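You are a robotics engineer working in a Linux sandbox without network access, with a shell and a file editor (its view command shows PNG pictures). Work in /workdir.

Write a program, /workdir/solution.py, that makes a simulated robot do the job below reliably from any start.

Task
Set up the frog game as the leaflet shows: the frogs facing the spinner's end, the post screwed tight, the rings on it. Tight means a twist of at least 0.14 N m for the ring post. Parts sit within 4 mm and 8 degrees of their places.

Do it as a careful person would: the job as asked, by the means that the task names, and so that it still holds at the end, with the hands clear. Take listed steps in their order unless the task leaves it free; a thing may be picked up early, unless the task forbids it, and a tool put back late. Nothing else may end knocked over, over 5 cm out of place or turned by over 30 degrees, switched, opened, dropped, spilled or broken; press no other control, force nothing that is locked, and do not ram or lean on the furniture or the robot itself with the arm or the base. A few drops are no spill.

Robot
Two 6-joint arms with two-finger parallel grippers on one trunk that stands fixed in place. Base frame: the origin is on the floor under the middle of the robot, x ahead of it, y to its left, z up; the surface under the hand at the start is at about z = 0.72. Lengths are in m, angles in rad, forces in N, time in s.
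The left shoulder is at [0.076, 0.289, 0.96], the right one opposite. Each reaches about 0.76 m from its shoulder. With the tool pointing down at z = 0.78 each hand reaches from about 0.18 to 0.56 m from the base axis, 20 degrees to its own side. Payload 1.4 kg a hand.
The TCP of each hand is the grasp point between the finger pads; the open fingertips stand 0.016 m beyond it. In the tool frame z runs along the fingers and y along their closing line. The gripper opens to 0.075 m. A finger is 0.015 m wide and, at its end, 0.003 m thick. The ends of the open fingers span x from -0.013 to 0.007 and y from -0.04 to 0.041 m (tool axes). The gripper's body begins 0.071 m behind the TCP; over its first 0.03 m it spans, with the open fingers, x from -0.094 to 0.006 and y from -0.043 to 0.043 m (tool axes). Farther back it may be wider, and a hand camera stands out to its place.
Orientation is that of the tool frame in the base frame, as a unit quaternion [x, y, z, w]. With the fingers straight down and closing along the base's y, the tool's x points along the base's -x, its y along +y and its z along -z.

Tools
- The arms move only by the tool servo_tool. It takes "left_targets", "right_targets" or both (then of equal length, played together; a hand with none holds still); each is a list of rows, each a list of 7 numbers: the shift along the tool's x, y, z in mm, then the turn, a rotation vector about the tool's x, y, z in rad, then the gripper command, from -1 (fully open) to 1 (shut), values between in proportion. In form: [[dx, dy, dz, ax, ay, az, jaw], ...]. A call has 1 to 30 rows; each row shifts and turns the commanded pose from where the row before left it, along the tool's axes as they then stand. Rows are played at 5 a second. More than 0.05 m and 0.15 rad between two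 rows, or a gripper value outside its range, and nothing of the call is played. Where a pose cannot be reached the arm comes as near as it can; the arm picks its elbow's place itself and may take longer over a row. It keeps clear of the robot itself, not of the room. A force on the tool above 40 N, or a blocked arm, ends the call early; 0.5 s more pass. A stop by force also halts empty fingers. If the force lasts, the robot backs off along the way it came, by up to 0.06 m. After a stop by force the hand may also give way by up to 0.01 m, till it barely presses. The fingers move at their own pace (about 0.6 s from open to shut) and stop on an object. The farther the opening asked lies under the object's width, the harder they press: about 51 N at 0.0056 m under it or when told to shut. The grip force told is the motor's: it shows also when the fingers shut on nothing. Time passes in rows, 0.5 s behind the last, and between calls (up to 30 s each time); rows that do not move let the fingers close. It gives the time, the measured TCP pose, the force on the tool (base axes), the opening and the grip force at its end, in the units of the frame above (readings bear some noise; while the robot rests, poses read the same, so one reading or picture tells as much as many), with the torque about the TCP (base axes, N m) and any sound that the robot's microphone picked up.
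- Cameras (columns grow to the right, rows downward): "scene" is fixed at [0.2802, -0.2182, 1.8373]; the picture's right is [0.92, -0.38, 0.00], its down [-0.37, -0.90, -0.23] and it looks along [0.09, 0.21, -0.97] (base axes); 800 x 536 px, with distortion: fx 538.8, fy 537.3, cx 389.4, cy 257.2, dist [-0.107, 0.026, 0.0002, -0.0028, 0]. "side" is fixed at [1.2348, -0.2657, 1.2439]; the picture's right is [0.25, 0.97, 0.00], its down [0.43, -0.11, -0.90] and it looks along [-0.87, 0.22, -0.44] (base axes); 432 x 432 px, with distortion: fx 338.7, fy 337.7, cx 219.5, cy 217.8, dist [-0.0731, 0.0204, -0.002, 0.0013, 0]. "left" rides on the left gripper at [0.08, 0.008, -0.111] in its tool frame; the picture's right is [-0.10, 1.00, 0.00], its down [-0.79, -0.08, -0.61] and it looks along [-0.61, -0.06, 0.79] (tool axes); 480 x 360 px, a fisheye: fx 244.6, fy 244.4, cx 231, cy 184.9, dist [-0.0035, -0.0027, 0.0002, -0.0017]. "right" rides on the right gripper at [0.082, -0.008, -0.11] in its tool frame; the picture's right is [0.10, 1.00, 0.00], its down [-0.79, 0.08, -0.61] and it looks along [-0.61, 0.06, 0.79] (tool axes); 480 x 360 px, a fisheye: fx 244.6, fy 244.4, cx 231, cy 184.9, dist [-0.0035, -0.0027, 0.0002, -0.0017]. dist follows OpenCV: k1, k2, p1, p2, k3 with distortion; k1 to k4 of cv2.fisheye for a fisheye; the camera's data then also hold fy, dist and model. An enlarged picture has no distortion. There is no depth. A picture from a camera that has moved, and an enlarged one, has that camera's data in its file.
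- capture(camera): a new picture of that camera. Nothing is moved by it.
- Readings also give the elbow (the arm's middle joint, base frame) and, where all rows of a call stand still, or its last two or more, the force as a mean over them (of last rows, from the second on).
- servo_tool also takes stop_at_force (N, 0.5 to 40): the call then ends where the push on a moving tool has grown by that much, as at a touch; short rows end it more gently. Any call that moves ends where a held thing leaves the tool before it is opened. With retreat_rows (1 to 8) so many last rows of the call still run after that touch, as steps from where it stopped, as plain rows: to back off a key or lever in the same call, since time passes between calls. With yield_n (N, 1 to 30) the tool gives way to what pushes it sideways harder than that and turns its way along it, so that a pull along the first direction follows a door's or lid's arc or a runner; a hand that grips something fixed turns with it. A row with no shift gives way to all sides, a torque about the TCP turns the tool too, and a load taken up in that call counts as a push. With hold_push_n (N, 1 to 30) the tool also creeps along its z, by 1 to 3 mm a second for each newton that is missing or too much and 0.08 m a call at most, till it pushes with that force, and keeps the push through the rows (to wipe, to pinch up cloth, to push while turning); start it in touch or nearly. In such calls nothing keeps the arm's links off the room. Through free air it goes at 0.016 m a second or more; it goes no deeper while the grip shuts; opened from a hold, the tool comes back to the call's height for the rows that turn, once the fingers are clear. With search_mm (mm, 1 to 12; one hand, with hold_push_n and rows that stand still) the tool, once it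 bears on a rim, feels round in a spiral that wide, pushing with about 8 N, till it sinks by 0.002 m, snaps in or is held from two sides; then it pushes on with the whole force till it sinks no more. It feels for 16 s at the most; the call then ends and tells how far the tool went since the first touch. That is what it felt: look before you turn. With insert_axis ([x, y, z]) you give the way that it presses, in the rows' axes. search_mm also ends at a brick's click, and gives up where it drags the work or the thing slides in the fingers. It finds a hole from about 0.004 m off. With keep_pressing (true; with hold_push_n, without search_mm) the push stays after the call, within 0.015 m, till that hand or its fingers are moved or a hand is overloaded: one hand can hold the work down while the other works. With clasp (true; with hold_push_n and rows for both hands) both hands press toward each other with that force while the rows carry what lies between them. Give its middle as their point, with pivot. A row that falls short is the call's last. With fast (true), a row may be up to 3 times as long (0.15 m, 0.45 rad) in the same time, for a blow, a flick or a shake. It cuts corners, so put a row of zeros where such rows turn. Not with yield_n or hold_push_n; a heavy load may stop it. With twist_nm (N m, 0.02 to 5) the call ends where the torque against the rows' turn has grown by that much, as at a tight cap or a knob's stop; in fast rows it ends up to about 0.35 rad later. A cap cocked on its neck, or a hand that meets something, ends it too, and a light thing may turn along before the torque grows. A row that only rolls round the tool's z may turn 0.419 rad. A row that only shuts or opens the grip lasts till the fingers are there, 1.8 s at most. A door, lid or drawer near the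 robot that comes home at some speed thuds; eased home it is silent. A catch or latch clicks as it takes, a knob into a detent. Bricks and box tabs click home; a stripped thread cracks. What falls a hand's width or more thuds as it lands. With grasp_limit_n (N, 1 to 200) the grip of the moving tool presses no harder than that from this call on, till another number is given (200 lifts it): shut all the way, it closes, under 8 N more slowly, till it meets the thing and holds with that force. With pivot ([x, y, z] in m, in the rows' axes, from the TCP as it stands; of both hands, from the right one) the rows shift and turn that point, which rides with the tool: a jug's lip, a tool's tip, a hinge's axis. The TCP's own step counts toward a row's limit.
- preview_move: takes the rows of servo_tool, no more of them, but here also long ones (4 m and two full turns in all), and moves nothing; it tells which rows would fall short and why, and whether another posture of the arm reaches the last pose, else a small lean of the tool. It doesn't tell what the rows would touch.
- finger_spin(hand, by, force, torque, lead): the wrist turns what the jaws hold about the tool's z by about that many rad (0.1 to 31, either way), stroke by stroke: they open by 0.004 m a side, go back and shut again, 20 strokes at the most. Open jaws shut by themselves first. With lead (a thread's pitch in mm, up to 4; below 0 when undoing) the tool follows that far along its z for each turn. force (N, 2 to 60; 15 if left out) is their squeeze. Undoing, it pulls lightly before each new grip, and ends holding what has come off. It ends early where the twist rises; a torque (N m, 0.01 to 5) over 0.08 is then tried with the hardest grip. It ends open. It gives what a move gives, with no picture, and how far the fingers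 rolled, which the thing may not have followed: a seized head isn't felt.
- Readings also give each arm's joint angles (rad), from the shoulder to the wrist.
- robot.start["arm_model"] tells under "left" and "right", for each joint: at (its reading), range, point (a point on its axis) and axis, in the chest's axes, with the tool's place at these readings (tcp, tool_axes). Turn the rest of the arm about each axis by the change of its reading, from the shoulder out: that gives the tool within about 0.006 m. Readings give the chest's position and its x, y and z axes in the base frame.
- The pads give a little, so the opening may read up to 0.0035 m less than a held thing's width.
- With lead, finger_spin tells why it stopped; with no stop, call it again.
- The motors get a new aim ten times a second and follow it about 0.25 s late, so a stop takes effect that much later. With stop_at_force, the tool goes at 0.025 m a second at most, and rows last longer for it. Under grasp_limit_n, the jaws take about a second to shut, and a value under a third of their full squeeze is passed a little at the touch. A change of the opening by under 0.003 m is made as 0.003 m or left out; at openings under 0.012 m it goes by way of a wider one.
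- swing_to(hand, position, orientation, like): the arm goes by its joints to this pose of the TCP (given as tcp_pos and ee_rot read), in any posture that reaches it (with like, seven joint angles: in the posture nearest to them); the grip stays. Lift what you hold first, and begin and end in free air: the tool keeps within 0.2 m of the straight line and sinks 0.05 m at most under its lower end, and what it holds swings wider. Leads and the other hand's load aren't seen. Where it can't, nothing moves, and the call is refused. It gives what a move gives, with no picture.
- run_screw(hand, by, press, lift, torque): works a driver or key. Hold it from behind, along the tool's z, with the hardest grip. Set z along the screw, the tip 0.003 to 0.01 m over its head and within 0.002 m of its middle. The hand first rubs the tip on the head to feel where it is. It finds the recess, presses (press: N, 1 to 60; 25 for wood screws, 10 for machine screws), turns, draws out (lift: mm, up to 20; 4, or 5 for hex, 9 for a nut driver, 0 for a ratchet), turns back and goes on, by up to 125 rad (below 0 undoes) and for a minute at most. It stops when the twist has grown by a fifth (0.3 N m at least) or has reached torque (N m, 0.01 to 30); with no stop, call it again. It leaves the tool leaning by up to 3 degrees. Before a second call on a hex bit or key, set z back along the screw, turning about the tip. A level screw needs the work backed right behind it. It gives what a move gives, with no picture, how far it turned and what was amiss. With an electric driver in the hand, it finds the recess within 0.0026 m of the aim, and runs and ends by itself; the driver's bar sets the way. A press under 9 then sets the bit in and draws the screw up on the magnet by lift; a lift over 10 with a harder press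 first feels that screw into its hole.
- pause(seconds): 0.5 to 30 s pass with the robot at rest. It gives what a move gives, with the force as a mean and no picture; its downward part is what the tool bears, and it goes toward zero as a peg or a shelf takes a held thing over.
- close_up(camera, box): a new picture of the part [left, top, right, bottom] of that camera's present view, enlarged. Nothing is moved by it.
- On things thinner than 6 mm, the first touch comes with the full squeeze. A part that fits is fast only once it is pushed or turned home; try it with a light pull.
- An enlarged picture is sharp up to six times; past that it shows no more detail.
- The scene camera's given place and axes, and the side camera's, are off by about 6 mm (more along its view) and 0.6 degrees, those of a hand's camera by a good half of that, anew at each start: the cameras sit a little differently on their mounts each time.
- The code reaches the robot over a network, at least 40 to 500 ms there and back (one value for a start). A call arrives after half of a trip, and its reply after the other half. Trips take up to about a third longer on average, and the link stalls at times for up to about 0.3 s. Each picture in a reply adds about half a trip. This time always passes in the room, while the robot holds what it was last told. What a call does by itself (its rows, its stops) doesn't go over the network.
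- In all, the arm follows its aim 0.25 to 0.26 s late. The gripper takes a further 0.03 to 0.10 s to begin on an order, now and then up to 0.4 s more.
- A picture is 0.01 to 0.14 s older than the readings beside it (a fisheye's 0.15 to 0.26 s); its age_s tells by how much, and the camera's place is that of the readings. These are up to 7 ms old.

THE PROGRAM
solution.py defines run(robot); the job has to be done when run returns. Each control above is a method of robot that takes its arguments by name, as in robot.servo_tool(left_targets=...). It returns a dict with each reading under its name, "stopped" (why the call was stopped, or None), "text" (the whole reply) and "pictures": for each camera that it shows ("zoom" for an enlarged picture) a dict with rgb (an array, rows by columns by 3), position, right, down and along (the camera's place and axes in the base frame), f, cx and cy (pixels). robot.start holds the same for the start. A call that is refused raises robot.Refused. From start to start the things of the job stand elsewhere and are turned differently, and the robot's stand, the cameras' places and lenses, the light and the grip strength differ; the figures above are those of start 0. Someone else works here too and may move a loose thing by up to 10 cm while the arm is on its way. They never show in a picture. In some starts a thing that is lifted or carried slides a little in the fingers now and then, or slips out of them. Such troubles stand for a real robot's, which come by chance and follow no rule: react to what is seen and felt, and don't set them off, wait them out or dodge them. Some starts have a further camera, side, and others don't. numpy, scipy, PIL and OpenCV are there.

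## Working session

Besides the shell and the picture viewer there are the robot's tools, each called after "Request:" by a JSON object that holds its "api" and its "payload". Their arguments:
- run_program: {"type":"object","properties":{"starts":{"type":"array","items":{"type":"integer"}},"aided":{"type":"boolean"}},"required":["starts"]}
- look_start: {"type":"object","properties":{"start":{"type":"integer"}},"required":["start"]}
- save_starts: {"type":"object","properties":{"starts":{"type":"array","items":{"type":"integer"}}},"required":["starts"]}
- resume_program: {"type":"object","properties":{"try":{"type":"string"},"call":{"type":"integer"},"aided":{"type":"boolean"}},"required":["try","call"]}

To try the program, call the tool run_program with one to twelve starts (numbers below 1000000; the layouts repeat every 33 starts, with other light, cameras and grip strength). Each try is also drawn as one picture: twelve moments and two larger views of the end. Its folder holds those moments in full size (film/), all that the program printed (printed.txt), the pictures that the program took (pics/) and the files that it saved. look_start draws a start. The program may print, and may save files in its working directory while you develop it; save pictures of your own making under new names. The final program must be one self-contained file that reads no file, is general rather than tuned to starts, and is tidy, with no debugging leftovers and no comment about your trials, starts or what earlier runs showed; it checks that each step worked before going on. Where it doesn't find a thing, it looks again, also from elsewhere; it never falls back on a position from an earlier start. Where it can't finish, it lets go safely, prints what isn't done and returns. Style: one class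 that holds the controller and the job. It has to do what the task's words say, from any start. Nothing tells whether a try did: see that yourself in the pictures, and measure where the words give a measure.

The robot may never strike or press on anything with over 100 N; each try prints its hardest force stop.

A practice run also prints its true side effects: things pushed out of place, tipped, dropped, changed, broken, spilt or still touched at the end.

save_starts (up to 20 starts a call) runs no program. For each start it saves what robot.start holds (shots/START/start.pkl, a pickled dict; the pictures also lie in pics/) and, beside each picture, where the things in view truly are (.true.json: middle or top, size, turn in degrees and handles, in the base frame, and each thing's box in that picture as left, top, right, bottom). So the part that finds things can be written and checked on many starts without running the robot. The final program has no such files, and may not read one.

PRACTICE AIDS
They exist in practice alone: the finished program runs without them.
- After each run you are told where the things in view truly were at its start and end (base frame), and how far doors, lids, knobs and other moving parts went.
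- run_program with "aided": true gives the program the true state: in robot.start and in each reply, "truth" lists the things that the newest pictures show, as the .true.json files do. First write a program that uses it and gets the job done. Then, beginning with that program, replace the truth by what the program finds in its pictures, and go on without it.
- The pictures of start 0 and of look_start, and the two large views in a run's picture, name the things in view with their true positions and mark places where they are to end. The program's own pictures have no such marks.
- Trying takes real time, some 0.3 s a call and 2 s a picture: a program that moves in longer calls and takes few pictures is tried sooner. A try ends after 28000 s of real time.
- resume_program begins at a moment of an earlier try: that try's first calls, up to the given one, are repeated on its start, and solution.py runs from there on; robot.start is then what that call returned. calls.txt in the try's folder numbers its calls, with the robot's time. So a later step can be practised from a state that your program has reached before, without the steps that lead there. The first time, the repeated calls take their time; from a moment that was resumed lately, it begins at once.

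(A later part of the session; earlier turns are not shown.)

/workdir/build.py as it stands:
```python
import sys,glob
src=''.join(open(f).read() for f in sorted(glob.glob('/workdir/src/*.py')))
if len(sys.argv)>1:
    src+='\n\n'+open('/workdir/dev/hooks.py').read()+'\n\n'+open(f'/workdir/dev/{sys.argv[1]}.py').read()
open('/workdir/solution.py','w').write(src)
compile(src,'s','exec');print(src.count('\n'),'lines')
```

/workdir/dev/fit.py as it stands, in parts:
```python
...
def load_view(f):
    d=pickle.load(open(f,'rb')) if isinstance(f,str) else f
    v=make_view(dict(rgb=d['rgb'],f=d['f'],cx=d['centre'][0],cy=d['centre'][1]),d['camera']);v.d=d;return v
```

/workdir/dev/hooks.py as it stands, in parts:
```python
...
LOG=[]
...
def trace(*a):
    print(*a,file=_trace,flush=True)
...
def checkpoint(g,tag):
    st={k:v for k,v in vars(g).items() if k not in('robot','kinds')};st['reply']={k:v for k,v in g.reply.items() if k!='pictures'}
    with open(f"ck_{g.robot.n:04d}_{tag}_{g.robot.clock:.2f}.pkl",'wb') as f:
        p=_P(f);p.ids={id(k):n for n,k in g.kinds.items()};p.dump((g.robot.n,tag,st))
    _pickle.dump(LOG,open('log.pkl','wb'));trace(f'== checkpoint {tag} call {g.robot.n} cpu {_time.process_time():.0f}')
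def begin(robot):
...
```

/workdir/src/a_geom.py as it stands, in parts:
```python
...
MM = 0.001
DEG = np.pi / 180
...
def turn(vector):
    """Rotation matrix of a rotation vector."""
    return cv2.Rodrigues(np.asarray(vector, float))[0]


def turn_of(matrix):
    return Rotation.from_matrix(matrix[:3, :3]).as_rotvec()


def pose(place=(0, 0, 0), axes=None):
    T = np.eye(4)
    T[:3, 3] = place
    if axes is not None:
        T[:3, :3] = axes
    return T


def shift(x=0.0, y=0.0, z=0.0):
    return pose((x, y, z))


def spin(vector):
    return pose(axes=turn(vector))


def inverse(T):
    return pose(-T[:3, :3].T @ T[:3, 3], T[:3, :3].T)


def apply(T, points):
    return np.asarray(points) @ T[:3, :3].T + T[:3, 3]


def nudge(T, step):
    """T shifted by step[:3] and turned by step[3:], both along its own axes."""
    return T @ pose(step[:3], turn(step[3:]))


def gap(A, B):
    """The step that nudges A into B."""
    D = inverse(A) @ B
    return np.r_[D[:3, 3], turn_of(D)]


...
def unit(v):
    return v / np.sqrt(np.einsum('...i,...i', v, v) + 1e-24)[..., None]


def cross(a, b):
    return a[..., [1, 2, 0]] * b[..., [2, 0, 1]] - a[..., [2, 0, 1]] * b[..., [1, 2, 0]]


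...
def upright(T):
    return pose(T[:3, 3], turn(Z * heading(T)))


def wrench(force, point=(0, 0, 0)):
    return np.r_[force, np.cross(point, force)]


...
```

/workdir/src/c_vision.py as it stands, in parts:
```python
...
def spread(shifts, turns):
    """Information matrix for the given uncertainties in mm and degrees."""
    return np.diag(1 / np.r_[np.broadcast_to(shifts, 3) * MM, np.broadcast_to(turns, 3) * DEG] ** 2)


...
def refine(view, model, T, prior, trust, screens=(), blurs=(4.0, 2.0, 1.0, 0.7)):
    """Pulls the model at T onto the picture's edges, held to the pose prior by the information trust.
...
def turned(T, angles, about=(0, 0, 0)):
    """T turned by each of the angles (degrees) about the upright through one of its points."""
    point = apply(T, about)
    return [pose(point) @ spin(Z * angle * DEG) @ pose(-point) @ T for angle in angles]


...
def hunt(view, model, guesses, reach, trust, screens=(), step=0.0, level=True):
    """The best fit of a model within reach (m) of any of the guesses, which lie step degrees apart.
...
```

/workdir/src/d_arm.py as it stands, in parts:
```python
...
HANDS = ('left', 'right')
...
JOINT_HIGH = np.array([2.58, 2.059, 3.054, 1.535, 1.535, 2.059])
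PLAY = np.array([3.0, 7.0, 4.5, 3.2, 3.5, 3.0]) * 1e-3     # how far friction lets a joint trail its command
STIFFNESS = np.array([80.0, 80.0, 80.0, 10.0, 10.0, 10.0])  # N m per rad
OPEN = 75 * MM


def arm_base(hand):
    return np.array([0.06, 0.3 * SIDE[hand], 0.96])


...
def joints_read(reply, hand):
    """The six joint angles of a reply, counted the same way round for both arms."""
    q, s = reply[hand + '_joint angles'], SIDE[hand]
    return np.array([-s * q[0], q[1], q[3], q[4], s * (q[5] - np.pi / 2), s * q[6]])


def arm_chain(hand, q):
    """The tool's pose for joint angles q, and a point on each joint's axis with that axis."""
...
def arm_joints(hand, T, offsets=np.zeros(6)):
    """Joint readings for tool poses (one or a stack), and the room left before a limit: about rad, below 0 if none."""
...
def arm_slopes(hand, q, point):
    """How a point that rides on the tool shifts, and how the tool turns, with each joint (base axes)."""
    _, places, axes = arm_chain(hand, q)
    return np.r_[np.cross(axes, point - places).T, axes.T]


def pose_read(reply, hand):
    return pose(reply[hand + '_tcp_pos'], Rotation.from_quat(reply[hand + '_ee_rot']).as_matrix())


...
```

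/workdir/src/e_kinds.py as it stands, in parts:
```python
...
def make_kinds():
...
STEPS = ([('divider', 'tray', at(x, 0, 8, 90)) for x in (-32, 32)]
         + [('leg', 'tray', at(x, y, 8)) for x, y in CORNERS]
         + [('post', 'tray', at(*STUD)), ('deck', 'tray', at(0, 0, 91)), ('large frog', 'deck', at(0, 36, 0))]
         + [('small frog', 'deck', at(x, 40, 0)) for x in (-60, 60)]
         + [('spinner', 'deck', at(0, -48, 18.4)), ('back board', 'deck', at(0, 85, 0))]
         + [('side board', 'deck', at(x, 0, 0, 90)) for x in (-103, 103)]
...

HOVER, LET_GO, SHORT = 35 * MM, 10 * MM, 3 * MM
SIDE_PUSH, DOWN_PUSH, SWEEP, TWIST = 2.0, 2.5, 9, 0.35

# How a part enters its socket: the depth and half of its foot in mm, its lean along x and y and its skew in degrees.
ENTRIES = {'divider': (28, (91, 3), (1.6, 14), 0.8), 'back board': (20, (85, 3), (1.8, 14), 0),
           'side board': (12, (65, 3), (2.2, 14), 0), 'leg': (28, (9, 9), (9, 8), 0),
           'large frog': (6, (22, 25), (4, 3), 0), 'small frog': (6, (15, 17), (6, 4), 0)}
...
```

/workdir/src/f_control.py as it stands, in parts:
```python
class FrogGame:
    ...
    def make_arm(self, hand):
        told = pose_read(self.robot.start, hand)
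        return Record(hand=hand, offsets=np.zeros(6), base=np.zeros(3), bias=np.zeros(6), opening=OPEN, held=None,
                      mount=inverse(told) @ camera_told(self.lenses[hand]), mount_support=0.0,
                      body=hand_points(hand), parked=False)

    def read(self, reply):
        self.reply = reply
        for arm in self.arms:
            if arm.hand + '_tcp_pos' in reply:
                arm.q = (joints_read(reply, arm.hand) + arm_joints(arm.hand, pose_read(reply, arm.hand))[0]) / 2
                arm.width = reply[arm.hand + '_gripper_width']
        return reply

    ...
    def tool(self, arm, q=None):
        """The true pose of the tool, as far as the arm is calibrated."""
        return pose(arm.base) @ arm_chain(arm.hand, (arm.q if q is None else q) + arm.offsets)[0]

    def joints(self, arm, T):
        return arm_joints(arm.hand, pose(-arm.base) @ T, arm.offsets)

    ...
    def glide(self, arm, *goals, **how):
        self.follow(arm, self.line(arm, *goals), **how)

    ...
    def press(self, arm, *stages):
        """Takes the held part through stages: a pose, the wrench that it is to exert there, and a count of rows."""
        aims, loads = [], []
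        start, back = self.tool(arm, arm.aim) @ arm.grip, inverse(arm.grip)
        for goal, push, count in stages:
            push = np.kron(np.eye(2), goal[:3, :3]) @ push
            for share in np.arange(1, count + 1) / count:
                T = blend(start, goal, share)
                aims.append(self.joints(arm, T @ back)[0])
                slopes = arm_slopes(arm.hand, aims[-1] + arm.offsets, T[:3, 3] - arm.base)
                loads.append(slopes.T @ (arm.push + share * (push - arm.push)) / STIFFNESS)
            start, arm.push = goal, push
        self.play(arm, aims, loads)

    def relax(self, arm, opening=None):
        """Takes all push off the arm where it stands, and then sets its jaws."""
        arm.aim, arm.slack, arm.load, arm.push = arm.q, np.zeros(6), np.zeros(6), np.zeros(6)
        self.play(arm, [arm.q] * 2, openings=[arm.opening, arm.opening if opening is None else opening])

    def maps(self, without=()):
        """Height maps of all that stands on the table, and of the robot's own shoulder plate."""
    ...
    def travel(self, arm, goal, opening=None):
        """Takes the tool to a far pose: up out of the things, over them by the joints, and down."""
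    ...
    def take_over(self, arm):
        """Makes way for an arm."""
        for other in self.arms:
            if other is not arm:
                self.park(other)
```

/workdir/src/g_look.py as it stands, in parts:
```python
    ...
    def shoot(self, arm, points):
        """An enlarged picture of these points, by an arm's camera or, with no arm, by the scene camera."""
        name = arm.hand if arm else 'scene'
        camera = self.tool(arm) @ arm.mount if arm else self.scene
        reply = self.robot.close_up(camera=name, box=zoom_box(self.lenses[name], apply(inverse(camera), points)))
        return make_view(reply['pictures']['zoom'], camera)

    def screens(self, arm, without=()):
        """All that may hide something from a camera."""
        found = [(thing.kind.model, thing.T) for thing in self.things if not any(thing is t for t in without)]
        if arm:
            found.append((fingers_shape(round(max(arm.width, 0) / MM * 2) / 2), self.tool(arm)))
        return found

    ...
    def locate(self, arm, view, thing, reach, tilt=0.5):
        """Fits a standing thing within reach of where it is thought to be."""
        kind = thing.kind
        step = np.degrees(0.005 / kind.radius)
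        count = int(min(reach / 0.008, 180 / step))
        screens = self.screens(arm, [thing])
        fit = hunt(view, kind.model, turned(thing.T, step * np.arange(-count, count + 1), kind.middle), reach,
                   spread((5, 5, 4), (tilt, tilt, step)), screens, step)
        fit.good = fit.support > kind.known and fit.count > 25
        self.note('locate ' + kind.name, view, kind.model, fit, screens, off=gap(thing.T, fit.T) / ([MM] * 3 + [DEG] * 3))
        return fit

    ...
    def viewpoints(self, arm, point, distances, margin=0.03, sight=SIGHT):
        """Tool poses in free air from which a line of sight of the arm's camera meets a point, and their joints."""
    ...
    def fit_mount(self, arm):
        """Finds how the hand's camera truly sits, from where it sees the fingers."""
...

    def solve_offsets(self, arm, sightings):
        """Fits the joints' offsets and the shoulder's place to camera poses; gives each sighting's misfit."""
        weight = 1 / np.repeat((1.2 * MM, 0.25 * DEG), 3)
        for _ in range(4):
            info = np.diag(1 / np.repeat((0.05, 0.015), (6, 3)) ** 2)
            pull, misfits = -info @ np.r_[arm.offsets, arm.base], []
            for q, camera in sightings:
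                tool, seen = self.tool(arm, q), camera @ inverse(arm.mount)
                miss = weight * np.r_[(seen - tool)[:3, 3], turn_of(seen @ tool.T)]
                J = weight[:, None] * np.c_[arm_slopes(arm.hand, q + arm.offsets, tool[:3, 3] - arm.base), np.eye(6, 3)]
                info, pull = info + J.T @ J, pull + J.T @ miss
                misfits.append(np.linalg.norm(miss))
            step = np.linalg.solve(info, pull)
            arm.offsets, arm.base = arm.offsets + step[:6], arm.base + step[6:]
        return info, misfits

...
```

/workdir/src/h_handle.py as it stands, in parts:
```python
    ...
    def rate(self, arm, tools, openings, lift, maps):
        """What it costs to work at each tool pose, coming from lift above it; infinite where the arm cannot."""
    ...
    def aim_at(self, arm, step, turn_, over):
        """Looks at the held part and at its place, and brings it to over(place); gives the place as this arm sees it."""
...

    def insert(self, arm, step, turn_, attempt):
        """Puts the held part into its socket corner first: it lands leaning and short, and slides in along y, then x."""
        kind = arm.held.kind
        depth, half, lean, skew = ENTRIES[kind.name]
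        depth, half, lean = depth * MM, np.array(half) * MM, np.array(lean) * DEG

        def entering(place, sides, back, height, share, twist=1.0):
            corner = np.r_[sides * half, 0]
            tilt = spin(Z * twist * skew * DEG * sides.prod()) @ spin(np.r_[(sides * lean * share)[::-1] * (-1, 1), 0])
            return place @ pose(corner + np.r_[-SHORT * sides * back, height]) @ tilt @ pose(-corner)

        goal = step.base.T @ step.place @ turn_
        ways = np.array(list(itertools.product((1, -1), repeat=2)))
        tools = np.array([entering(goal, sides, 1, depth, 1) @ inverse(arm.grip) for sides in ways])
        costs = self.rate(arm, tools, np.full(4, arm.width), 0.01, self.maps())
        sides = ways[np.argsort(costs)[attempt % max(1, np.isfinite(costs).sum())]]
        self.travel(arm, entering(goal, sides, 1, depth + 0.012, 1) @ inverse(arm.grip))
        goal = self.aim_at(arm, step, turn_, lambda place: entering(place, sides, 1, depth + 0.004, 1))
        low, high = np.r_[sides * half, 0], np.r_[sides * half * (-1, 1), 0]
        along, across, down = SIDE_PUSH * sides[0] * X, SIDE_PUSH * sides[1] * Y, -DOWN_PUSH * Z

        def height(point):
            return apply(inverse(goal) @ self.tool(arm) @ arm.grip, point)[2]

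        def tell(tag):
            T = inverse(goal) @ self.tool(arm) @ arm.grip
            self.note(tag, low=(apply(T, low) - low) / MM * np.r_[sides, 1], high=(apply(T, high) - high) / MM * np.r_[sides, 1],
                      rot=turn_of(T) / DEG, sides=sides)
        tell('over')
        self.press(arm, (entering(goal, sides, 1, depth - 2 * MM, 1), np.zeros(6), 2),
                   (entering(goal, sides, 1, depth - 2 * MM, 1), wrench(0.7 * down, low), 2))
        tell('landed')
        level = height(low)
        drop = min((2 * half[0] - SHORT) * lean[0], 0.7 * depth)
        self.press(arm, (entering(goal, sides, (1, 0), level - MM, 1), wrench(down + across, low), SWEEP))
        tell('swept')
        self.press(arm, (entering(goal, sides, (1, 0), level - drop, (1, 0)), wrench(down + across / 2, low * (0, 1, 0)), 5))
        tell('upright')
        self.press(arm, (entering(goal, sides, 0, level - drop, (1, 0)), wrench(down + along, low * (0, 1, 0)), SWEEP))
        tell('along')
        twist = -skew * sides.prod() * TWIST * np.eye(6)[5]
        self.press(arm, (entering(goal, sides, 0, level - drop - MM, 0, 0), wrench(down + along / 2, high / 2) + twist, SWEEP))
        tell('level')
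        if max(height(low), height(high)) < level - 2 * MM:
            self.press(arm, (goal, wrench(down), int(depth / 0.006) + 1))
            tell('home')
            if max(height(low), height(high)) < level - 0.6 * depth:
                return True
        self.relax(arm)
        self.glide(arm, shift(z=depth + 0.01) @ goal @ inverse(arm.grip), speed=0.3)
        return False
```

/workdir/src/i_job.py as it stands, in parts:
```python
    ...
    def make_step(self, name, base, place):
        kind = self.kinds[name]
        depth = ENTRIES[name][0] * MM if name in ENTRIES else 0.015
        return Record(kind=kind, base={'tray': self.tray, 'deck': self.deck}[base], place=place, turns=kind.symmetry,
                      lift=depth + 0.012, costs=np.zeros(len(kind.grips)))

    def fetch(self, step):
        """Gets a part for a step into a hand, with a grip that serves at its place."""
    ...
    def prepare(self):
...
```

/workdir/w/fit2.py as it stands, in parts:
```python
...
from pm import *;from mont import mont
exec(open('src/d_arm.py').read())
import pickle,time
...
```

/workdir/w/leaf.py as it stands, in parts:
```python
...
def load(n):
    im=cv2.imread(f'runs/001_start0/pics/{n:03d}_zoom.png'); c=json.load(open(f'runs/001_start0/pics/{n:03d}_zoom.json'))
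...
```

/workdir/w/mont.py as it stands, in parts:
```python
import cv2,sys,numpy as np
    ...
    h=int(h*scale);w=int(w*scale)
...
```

```bash
cd /workdir && cat dev/core.py; cat > w/calfit.py <<'E'
import sys;sys.path.insert(0,'/workdir/dev')
from fit import *
from scipy.optimize import least_squares
np.set_printoptions(precision=2,suppress=True,linewidth=200)
D=pickle.load(open(sys.argv[1],'rb'))
def grav(hand,q):
    T,P,A=arm_chain(hand,q)
    # point masses
    ms=[(0.9,(P[1]+P[2])/2,2),(0.5,P[2],2),(0.8,(P[2]+P[3])/2,3),(0.4,P[3],3),(0.4,P[4],4),(0.9,apply(T,(-0.04,0,-0.1)),6)]
    tau=np.zeros(6)
    for m,p,n in ms:
        for j in range(n):tau[j]+=A[j]@np.cross(p-P[j],-9.81*m*Z)
    return tau
for hand in HANDS:
    d=[x for x in D if x['hand']==hand and x['support']>0.75]
    if not d:continue
    G=np.array([grav(hand,x['q']) for x in d]);Q=np.array([x['q'] for x in d]);S=np.sign(np.array([x['slack'] for x in d]))
    def res(p,mode):
        off=p[:6];base=p[6:9];out=[]
        for x,g,q,s in zip(d,G,Q,S):
            qq=q+off
            if 'g' in mode:qq=qq+p[9:15]*(g-G.mean(0))
            if 's' in mode:qq=qq+p[15:21]*(q-Q.mean(0))
            if 'b' in mode:qq=qq+p[21:27]*s
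            T=pose(base)@arm_chain(hand,qq)[0]
            M=x['mount']
            if 'm' in mode:M=nudge(M,p[27:33])
            seen=x['camera']@inverse(M)
            if 't' in mode:seen=nudge(x['tray'],np.r_[0,0,0,p[33:35],0])@inverse(x['tray'])@seen
            # error at the pad
            out.append(np.r_[(seen-T)[:3,3]/MM,turn_of(seen@T.T)/DEG*5])
        return np.r_[np.ravel(out),p*np.r_[np.full(9,10),np.full(18,20),np.full(3,300),np.full(5,50)]]
    p0=np.r_[d[0]['offsets'],d[0]['base'],np.zeros(26)]
    r=res(p0,'')[:-35].reshape(-1,6);print(hand,'as calibrated',np.sqrt((r**2).mean(0))/[1,1,1,5,5,5],p0[:9]*1e3)
    for mode in ('','g','s','b','m','t','gb','gs','gm','gbm','gsbm','gsbmt'):
        f=least_squares(res,p0,args=(mode,));r=f.fun[:-35].reshape(-1,6)
        print(f'{mode:6}',np.sqrt((r**2).mean(0))/[1,1,1,5,5,5],'off',f.x[:9]*1e3,*[(k,f.x[a:b]*1e3) for k,a,b in(('g',9,15),('s',15,21),('b',21,27),('m',27,33),('t',33,35)) if k in mode])
    print('G range',G.min(0),G.max(0))
E
python3 w/calfit.py runs/021_start0/cal.pkl
```

```text
import glob as _g
exec(compile(''.join(open(_f).read() for _f in sorted(_g.glob('/workdir/src/*.py'))),'src','exec'))
def told(r,h): return pose_read(r,h)
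np.set_printoptions(precision=3,suppress=True,linewidth=170)
left as calibrated [1.31 1.27 0.61 0.34 0.29 0.22] [ 18.38  -5.64  20.46  50.76 -16.45  46.13  15.64  -3.62  -0.91]
       [1.13 1.12 0.63 0.27 0.23 0.22] off [  7.14  -2.44  14.35  52.16 -10.73  56.39  16.82   0.09  -1.18]
g      [1.1  1.   0.59 0.27 0.22 0.19] off [  7.79 -13.67  19.29  58.5  -10.76  55.51  18.08  -1.2   -3.8 ] ('g', array([ 0.  ,  1.04, -1.78,  0.02,  9.71, 53.69]))
s      [1.03 0.94 0.61 0.27 0.22 0.17] off [  7.48 -10.65  15.44  58.98 -10.53  55.77  17.54  -0.67  -3.54] ('s', array([-3.67,  7.58,  0.98, -0.56, -7.29, -1.7 ]))
b      [1.01 0.87 0.62 0.28 0.21 0.16] off [  6.99  -1.79  11.73  53.86 -10.62  56.24  16.48   0.29  -1.53] ('b', array([-1.98,  0.45,  0.21, -0.03, -0.71, -2.01]))
m      [0.65 0.87 0.82 0.12 0.13 0.18] off [ 6.24 -1.81 12.28 53.85 -7.46 53.69 17.37 -0.54 -2.84] ('m', array([ 0.29,  0.6 , -2.11,  0.8 , -3.98, -7.54]))
t      [1.19 1.02 0.47 0.22 0.2  0.18] off [  5.24  10.73  12.05  53.15 -17.33  61.27  20.97   1.14   4.15] ('t', array([-16.24,  -0.21]))
gb     [0.98 0.84 0.6  0.27 0.21 0.14] off [  7.58  -9.97  14.14  59.71 -10.6   55.5   17.28  -0.61  -3.65] ('g', array([ 0.  ,  0.96, -1.75,  0.18,  9.96, 27.76])) ('b', array([-1.78, -0.03,  0.41, -0.4 ,  0.25, -1.58]))
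gs     [0.98 0.83 0.67 0.21 0.24 0.17] off [  7.95 -10.95  14.23  60.38 -10.75  55.4   17.29  -0.72  -4.01] ('g', array([ -0.  ,   0.18,   2.19, -16.01, -83.57, -11.14])) ('s', array([ -2.43,   6.34,   1.14, -12.93, -49.21,  -1.4 ]))
gm     [0.62 0.8  0.79 0.12 0.14 0.17] off [ 6.44 -9.93 15.28 58.93 -7.59 53.58 18.32 -1.38 -5.14] ('g', array([-0.  ,  0.75, -0.09,  0.9 ,  2.79, 23.99])) ('m', array([ 0.25,  0.83, -2.25,  0.68, -3.77, -7.13]))
gbm    [0.37 0.48 0.78 0.13 0.12 0.1 ] off [ 6.3  -7.51 12.29 59.16 -7.43 53.62 17.83 -1.08 -5.19] ('g', array([ 0.  ,  0.53, -0.07,  1.82,  2.46,  2.03])) ('b', array([-1.88, -0.31, -0.76, -0.24,  0.1 , -1.45])) ('m', array([ 0.22,  1.02, -2.42,  0.54, -4.05, -7.25]))
gsbm   [0.37 0.41 0.76 0.13 0.12 0.1 ] off [ 6.18 -8.42 15.28 57.23 -7.51 53.58 18.22 -1.38 -5.25] ('g', array([  0.  ,  -0.78,   0.2 ,   0.58, -17.25, -17.76])) ('s', array([ -1.1 ,   7.9 ,  -3.02,  -1.88, -10.53,  -0.86])) ('b', array([-1.77, -0.16, -0.44, -0.23,  0.16, -0.9 ])) ('m', array([ 0.25,  1.27, -2.66, -0.05, -3.74, -7.14]))
gsbmt  [0.28 0.3  0.34 0.06 0.06 0.05] off [  4.03  17.25  11.35  59.15 -13.12  57.39  24.05  -1.95   6.07] ('g', array([ 0.  , -0.32, -0.25,  5.35,  3.85,  4.05])) ('s', array([ 0.16,  5.2 , -2.69, -0.9 , -5.32, -0.73])) ('b', array([-1.81, -0.63, -0.42,  0.2 , -0.1 , -0.25])) ('m', array([ 0.42,  0.85, -2.22, -0.92, -3.19, -7.91])) ('t', array([-24.56,   7.73]))
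G range [ 0.    4.38  4.63 -0.03 -0.35 -0.03] [ 0.   12.95  5.72  1.15  0.3   0.03]
right as calibrated [2.68 2.13 4.83 0.76 0.52 0.41] [  8.52 -22.52  -1.06  91.38   1.67 112.86  20.17  -5.66 -12.43]
       [1.02 1.13 1.37 0.31 0.24 0.28] off [ -8.18   6.89   4.61  73.66   4.4  126.75  18.82   0.27  -3.22]
g      [0.92 1.13 1.27 0.27 0.2  0.29] off [ -9.2   -3.56   2.68  85.97   4.83 128.01  19.26   1.12  -7.24] ('g', array([-0.  ,  1.68,  0.08, 13.67,  2.51, 32.31]))
s      [1.13 0.95 1.22 0.27 0.22 0.29] off [ -8.66  -3.47   5.21  83.     4.54 127.44  19.39   0.96  -6.71] ('s', array([ -3.29,   6.05,  -5.74, -12.5 ,  -3.89,  -0.35]))
b      [0.85 0.84 1.33 0.29 0.21 0.28] off [ -8.03   9.56  -0.99  75.99   4.26 126.96  18.18  -0.25  -3.4 ] ('b', array([-1.93,  0.73,  0.7 , -2.25, -0.26, -0.96]))
m      [0.92 1.09 1.31 0.18 0.2  0.28] off [ -8.14   5.8    3.34  74.43   2.01 123.59  18.78   0.44  -4.4 ] ('m', array([-0.44,  0.36, -0.8 ,  3.05,  7.01,  1.01]))
t      [0.79 0.93 0.67 0.28 0.2  0.27] off [ -6.08   8.49   6.18  73.89  15.47 121.16  22.58  -2.66  -2.01] ('t', array([-12.09,   9.68]))
gb     [0.63 0.89 1.27 0.27 0.18 0.29] off [ -8.53  -0.11  -0.53  85.29   4.45 127.63  18.86   0.51  -6.64] ('g', array([-0.  ,  1.47, -0.1 , 11.04,  8.69, 10.38])) ('b', array([-1.68,  0.05,  0.34, -1.42,  0.86, -0.89]))
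gs     [0.95 1.06 1.21 0.23 0.21 0.3 ] off [ -9.09  -3.76   2.98  85.69   4.73 127.97  19.18   1.03  -7.28] ('g', array([  0.  ,   2.79,  -4.64,  21.6 , -48.78,  24.34])) ('s', array([ -2.58, -12.71,  -5.93,   2.42, -28.27,   0.27]))
gm     [0.84 1.12 1.21 0.16 0.18 0.28] off [ -8.77  -2.91   3.01  83.4    2.57 124.29  19.26   1.1   -7.51] ('g', array([-0.  ,  1.35, -0.58,  8.45,  0.17, -4.74])) ('m', array([-0.43,  0.36, -0.69,  2.96,  6.37,  0.51]))
gbm    [0.47 0.85 1.22 0.17 0.17 0.28] off [ -7.66  -0.36   0.63  83.07   2.03 123.28  19.26   0.55  -7.62] ('g', array([ -0.  ,   1.08,  -0.32,   6.48,   5.83, -18.02])) ('b', array([-1.76,  0.11, -0.06, -0.71,  1.07, -0.32])) ('m', array([-0.49,  0.77, -1.12,  2.84,  6.45,  0.49]))
gsbm   [0.5  0.83 1.2  0.16 0.17 0.27] off [ -7.37  -3.17   3.51  82.98   1.95 123.42  19.76   0.83  -8.48] ('g', array([-0.  ,  2.31, -4.99, 14.17, 24.3 ,  1.03])) ('s', array([ -0.72, -12.55,  -6.34,   2.43,   9.48,   1.63])) ('b', array([-1.82,  0.35,  0.32, -0.48,  0.83, -1.45])) ('m', array([-0.54,  1.15, -1.47,  3.33,  6.32,  0.55]))
gsbmt  [0.38 0.64 0.48 0.12 0.14 0.25] off [ -4.43   4.59   1.39  82.5   13.03 118.13  23.16  -2.59  -4.91] ('g', array([-0.  ,  2.14, -1.28, 10.14, 25.2 , -9.58])) ('s', array([ 0.56, -8.82, -1.04,  0.39,  9.59, -0.06])) ('b', array([-1.61, -0.62, -0.21, -0.5 ,  0.25, -0.36])) ('m', array([-0.93,  0.68, -0.86,  2.96,  5.4 ,  1.95])) ('t', array([-13.31,   8.49]))
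G range [ 0.    4.24  4.14 -0.14 -0.32 -0.03] [ 0.   13.14  5.63  1.15  0.31  0.03]
```

```bash
cd /workdir && cat > w/calhunt.py <<'E'
import sys,time;sys.path.insert(0,'/workdir/dev')
from fit import *
K=make_kinds();m=K['tray'].model
fs=[f'runs/022_start3/v00{n}.pkl' for n in (26,28,30,32,34,36)]+[f'runs/013_start0/v00{n}.pkl' for n in (14,24,26)]
for f in fs:
    v=load_view(f);d=v.d;T=[t for n,t in d['things'] if n=='tray'][0]
    scr=[(K[n].model,t) for n,t in d['things'] if n!='tray']
    t0=time.time();out=[]
    fit=hunt(v,m,turned(T,(-8,-4,0,4,8)),0.06,spread(20,4),scr,4,level=False);out.append(round(fit.support,2))
    eye=v.camera[:3,3];mid=apply(T,K['tray'].middle)
    G=[pose(unit(mid-eye)*dz*MM)@U for dz in (-24,-12,0,12,24) for U in turned(T,(-8,-4,0,4,8))]
    fit=hunt(v,m,G,0.06,spread(20,4),scr,4,level=False);out.append(round(fit.support,2));t1=time.time()
    f2=refine(v,m,fit.T,fit.T,spread(20,4),scr,(12,9,6,4,2.5,1.4,0.8));out.append(round(f2.support,2))
    print(f,out,gap(T,f2.T)/([MM]*3+[DEG]*3),(apply(inverse(v.camera)@f2.T,K['tray'].middle)-apply(inverse(v.camera),mid))/MM,round(t1-t0,1))
E
python3 w/calhunt.py
```

```text
runs/022_start3/v0026.pkl [0.91, 0.91, 0.91] [  0.528 -24.036   4.832  -3.091   0.064  -4.58 ] [ 15.6   -13.113 -12.298] 1.3
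runs/022_start3/v0028.pkl [0.54, 0.91, 0.91] [ -9.218 -18.634   3.331  -4.211   2.289  -5.061] [ 14.946  -7.533 -12.413] 1.2
runs/022_start3/v0030.pkl [0.49, 0.89, 0.89] [ -8.12  -16.674   4.646  -4.163   2.296  -5.371] [  7.07   -9.163 -15.245] 1.4
runs/022_start3/v0032.pkl [0.52, 0.86, 0.86] [ -7.865 -15.735   4.338  -3.971   2.452  -5.05 ] [ -0.282  -9.822 -15.205] 1.3
runs/022_start3/v0034.pkl [0.58, 0.88, 0.88] [ -7.546 -15.173   4.02   -3.901   2.559  -5.14 ] [ -7.228  -8.121 -13.587] 1.2
runs/022_start3/v0036.pkl [0.64, 0.89, 0.89] [-10.998  -8.201  10.483  -4.928   4.457  -4.813] [  4.21   -6.972 -16.375] 1.2
runs/013_start0/v0014.pkl [0.79, 0.79, 0.79] [ 6.795  4.436 -6.902  5.166 -1.111 -3.781] [-0.178 -3.454 10.254] 1.4
runs/013_start0/v0024.pkl [0.58, 0.88, 0.88] [-26.581   8.952   4.365   3.531   1.868  -5.809] [ 22.024 -14.057 -14.403] 1.3
runs/013_start0/v0026.pkl [0.64, 0.89, 0.89] [-32.163  -0.451   8.366   4.295   5.976  -5.318] [ 30.811   5.187 -11.92 ] 1.2
```

```bash
cd /workdir && python3 - <<'E'
import re
def sub(f,a,b,n=1):
    s=open(f).read();assert s.count(a)>=1,(f,a);open(f,'w').write(s.replace(a,b) if n==0 else s.replace(a,b,n))
sub('src/d_arm.py','PLAY = np.array([3.0, 7.0, 4.5, 3.2, 3.5, 3.0]) * 1e-3     # how far friction lets a joint trail its command',
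 'PLAY = np.array([4.8, 7.0, 4.5, 3.2, 3.5, 3.0]) * 1e-3     # how far a joint trails its command\nBACKLASH = np.array([1.8, 0, 0, 0, 0, 0]) * 1e-3           # the part of that which its reading does not show')
sub('src/f_control.py',"offsets=np.zeros(6), base=np.zeros(3), bias=np.zeros(6), opening=OPEN, held=None,",
 "offsets=np.zeros(6), base=np.eye(4), bias=np.zeros(6), opening=OPEN, held=None,\n                      slack=np.zeros(6), load=np.zeros(6),")
sub('src/f_control.py',"""                arm.q = (joints_read(reply, arm.hand) + arm_joints(arm.hand, pose_read(reply, arm.hand))[0]) / 2
""","""                arm.q = ((joints_read(reply, arm.hand) + arm_joints(arm.hand, pose_read(reply, arm.hand))[0]) / 2
                         - BACKLASH * np.clip((arm.slack + arm.load) / PLAY, -1, 1))
""")
sub('src/f_control.py',"return pose(arm.base) @ arm_chain","return arm.base @ arm_chain")
sub('src/f_control.py',"pose(-arm.base) @ T, arm.offsets)","inverse(arm.base) @ T, arm.offsets)")
sub('src/f_control.py',"T[:3, 3] - arm.base)","apply(inverse(arm.base), T[:3, 3]))")
s=open('src/g_look.py').read()
i=s.index('    def solve_offsets');
s=s[:i]+'''    def solve_errors(self, arm, sightings):
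        """Fits the joints' offsets and the pose of the arm's base to camera poses; gives each sighting's misfit."""
        errors = np.zeros(11)
        for _ in range(5):
            arm.offsets = errors[:6]
            arm.base = pose(arm_base(arm.hand) + errors[6:9], turn(np.r_[errors[9:], 0])) @ pose(-arm_base(arm.hand))
            info = np.diag(1 / np.repeat((0.06, 0.015, 0.015), (6, 3, 2)) ** 2)
            pull, misfits = -info @ errors, []
            for q, camera in sightings:
                tool, seen = self.tool(arm, q), camera @ inverse(arm.mount)
                miss = np.r_[(seen - tool)[:3, 3], turn_of(seen @ tool.T)] / SIGHTING
                J = error_slopes(arm.hand, q + arm.offsets)
                info, pull = info + J.T @ J, pull + J.T @ miss
                misfits.append(np.linalg.norm(miss))
            errors = errors + np.linalg.solve(info, pull)
        return info, misfits

    def calibrate(self, arm):
        """Finds the errors of an arm's readings by looking at the tray from several sides."""
        self.take_over(arm)
        tray, sightings, tried = self.tray, [], []
        middle = apply(tray.T, (0, 0, 20 * MM))
        while len(tried) < 12:
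            info, misfits = self.solve_errors(arm, sightings)
            if len(sightings) >= 5:
                self.note('misfits', m=np.array(misfits), off=arm.offsets * 1e3, base=gap(np.eye(4), arm.base) * 1e3)
                if max(misfits) < 5 and arm.mount_support > 0.55:
                    return
                del sightings[int(np.argmax(misfits))]
                continue
            for_mount = bool(sightings) and arm.mount_support < 0.85
            if for_mount:
                tools, joints = self.viewpoints(arm, middle - 12 * MM * Z, (0.23, 0.26), sight=unit(-arm.mount[:3, 3]))
            else:
                tools, joints = self.viewpoints(arm, middle, (0.25, 0.3), 0.03 if sightings else 0.05)
            gains = [np.linalg.slogdet(info + J.T @ J)[1] - 0.6 * np.abs(q - arm.q).max()
                     - 9 * sum(np.abs(q - old).max() < 0.3 for old in tried)
                     for q in joints for J in [error_slopes(arm.hand, q)]]
            best = int(np.argmax(gains))
            tried.append(joints[best])
            self.travel(arm, tools[best], 52 * MM)
            if for_mount:
                self.fit_mount(arm)
            view = self.shoot(arm, apply(tray.T, tray.kind.model.corners))
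            away = unit(middle - view.camera[:3, 3])
            guesses = [pose(away * depth * MM) @ T for depth in (-24, -12, 0, 12, 24) for T in turned(tray.T, range(-8, 9, 4))]
            fit = hunt(view, tray.kind.model, guesses, 0.06, spread(20, 4), self.screens(arm, [tray]), 4, level=False)
            self.note('cal', view, tray.kind.model, fit)
            if fit.support > 0.72 and fit.share > 0.25:
                sightings.append((arm.q, tray.T @ inverse(fit.T) @ view.camera))
        raise RuntimeError(f'the {arm.hand} arm could not be calibrated')
'''
open('src/g_look.py','w').write(s)
sub('src/d_arm.py','''def pose_read(''','''def error_slopes(hand, q):
    """How the tool's pose changes, in units of SIGHTING, with the joints' offsets and the base's shift and tilt."""
    point = arm_chain(hand, q)[0][:3, 3]
    tilts = np.r_[np.cross([X, Y], point - arm_base(hand)).T, np.eye(3, 2)]
    return np.c_[arm_slopes(hand, q, point), np.eye(6, 3), tilts] / SIGHTING[:, None]


def pose_read(''')
sub('src/d_arm.py',"OPEN = 75 * MM\n","SIGHTING = np.repeat((1.0 * MM, 0.25 * DEG), 3)             # how well a look at the tray tells the tool's pose\nOPEN = 75 * MM\n")
sub('src/g_look.py',"spread((5, 5, 4), (tilt, tilt, step))","spread((5, 5, 2.5), (tilt, tilt, step))")

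s=open('src/h_handle.py').read()
i=s.index('    def insert(')
s=s[:i]+'''    def insert(self, arm, step, turn_, attempt):
        """Puts the held part into its socket: it lands on one corner, slides till that is caught, and comes upright."""
        kind = arm.held.kind
        depth, half, lean, skew = ENTRIES[kind.name]
        depth, half = depth * MM, np.array(half) * MM

        def entering(place, sides, height, short=0.0, shares=(1, 1, 1)):
            corner, angles = np.r_[sides * half, 0], np.r_[sides * lean, sides.prod() * skew] * shares * DEG
            tilt = spin(Z * angles[2]) @ spin(Y * angles[0]) @ spin(-X * angles[1])
            return place @ pose(corner + np.r_[-short * sides * SHORT, height]) @ tilt @ pose(-corner)

        goal = step.base.T @ step.place @ turn_
        ways = np.array(list(itertools.product((1, -1), repeat=2)))
        tools = np.array([entering(goal, sides, depth, 1) @ inverse(arm.grip) for sides in ways])
        costs = self.rate(arm, tools, np.full(4, arm.width), 0.01, self.maps())
        sides = ways[np.argsort(costs)[attempt % max(1, np.isfinite(costs).sum())]]
        self.travel(arm, entering(goal, sides, depth + 0.012, 1) @ inverse(arm.grip))
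        goal = self.aim_at(arm, step, turn_, lambda place: entering(place, sides, depth + 0.003, 1))
        low, high, edge = np.r_[sides * half, 0], np.r_[sides * half * (-1, 1), 0], np.r_[sides * half * (0, 1), 0]
        along, across, rim = sides[0] * X, sides[1] * Y, depth - 2.5 * MM

        def height(point):
            return apply(inverse(goal) @ self.tool(arm) @ arm.grip, point)[2]

        def tell(tag):
            T = inverse(goal) @ self.tool(arm) @ arm.grip
            self.note(f'{tag:8}', low=(apply(T, low) - low) / MM * np.r_[sides, 1], high=(apply(T, high) - high) / MM * np.r_[sides, 1],
                      rot=turn_of(T) / DEG, sides=sides)
        tell('over')
        self.press(arm, (entering(goal, sides, rim, 1), np.zeros(6), 2), (entering(goal, sides, rim, 1), wrench(-1.2 * Z, low), 2))
        tell('landed')
        self.press(arm, (entering(goal, sides, rim), wrench(2 * along + 0.8 * across - 2 * Z, low), 6))
        tell('corner')
        self.press(arm, (entering(goal, sides, rim, 0, (0, 1, 1)), wrench(1.5 * along + 0.6 * across, low) + wrench(-2.5 * Z, edge), 5))
        tell('level')
        self.press(arm, (entering(goal, sides, rim, 0, (0, 1, 0)), wrench(0.5 * along + 2 * across - 2.5 * Z, edge), 5))
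        tell('edge')
        self.press(arm, (entering(goal, sides, rim - 2 * MM, 0, 0), wrench(0.3 * along + across - 2.5 * Z, edge), 6))
        tell('upright')
        if max(height(low), height(high)) < depth - 3.5 * MM:
            self.press(arm, (goal, wrench(-2.5 * Z), int(depth / 0.006) + 1))
            tell('home')
            if max(height(low), height(high)) < 0.4 * depth:
                return True
        self.relax(arm)
        self.glide(arm, shift(z=depth + 0.01) @ goal @ inverse(arm.grip), speed=0.3)
        return False
'''
open('src/h_handle.py','w').write(s)
sub('src/e_kinds.py','''HOVER, LET_GO, SHORT = 35 * MM, 10 * MM, 3 * MM
SIDE_PUSH, DOWN_PUSH, SWEEP, TWIST = 2.0, 2.5, 9, 0.35''','''HOVER, LET_GO, SHORT = 35 * MM, 10 * MM, np.array([3.5, 2.5]) * MM''')
sub('src/e_kinds.py',"(1.6, 14), 0.8), 'back board': (20, (85, 3), (1.8, 14), 0),","(1.6, 20), 0.7), 'back board': (20, (85, 3), (1.8, 20), 0.7),")
sub('src/e_kinds.py',"(2.2, 14), 0), 'leg'","(2.2, 20), 0.9), 'leg'")
E
cat > dev/p8.py <<'E'
INDEX=0
def run(robot):
    g,tag=begin(robot)
    try:
        if tag is None:g.prepare();checkpoint(g,0)
        step=g.make_step(*STEPS[INDEX])
        plan=g.fetch(step);arm=plan.arm
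        g.held_plan=Record(turn=plan.turn,hand=arm.hand)
        checkpoint(g,'held')
        for k in range(8):
            ok=g.insert(arm,step,plan.turn,k);trace('RESULT',k,ok)
            if ok:
                g.relax(arm);g.glide(arm,shift(z=0.04)@g.tool(arm),speed=0.3)
    except RuntimeError as e: print('FAILED',e);trace(_tb.format_exc())
    finally:_pickle.dump(LOG,open('log.pkl','wb'))
E
mkdir -p old && for d in runs/0*; do ls $d/ck_* >/dev/null 2>&1 && mkdir -p old/$d && mv $d/ck_* old/$d/; done; python3 build.py p8
```

```text
1731 lines
```

Request:
{"api": "run_program", "payload": {"starts": [0]}}

```text
start 0: the program ran to its end; ended at 234 s after 131 calls; force stops 0; side effects: rana divider0 is still touched; picture: runs/023_start0/film.png
truly, at the start (base frame, m): green game deck middle [0.474, 0.294, 0.76], turned -96.0 degrees; blue lane divider middle [0.555, -0.171, 0.748], turned -13.0 degrees; red side board middle [0.538, -0.245, 0.763], turned -13.0 degrees; blue lane divider middle [0.546, -0.208, 0.748], turned -13.0 degrees; red side board middle [0.529, -0.282, 0.763], turned -13.0 degrees; yellow back board middle [0.521, -0.319, 0.783], turned -13.0 degrees; game leg middle [0.284, 0.327, 0.77], turned -82.0 degrees; game leg middle [0.291, 0.275, 0.77], turned -82.0 degrees; game leg middle [0.298, 0.224, 0.77], turned -82.0 degrees; game leg middle [0.305, 0.172, 0.77], turned -82.0 degrees; large brass frog middle [0.628, -0.41, 0.749], turned 162.0 degrees; small brass frog middle [0.416, -0.392, 0.742], turned 47.0 degrees; small brass frog middle [0.408, -0.178, 0.742], turned -52.0 degrees; paddle spinner middle [0.341, -0.357, 0.73], turned -96.0 degrees; brass throwing ring middle [0.332, -0.254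, 0.724], turned -20.0 degrees; brass throwing ring middle [0.554, -0.459, 0.724], turned -103.0 degrees
truly, at the end (base frame, m): green game deck middle [0.474, 0.294, 0.76], turned -96.0 degrees; blue lane divider middle [0.453, 0.032, 0.788], turned 0.0 degrees; red side board middle [0.538, -0.245, 0.763], turned -13.0 degrees; blue lane divider middle [0.546, -0.208, 0.748], turned -13.0 degrees; red side board middle [0.529, -0.282, 0.763], turned -13.0 degrees; yellow back board middle [0.521, -0.319, 0.783], turned -13.0 degrees; game leg middle [0.284, 0.327, 0.77], turned -82.0 degrees; game leg middle [0.291, 0.275, 0.77], turned -82.0 degrees; game leg middle [0.298, 0.224, 0.77], turned -82.0 degrees; game leg middle [0.305, 0.172, 0.77], turned -82.0 degrees; large brass frog middle [0.628, -0.41, 0.749], turned 162.0 degrees; small brass frog middle [0.416, -0.392, 0.742], turned 47.0 degrees; small brass frog middle [0.408, -0.178, 0.742], turned -52.0 degrees; paddle spinner middle [0.341, -0.357, 0.73], turned -96.0 degrees; brass throwing ring middle [0.332, -0.254, 0.724], turned -20.0 degrees; brass throwing ring middle [0.554, -0.459, 0.724], turned -103.0 degrees
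```

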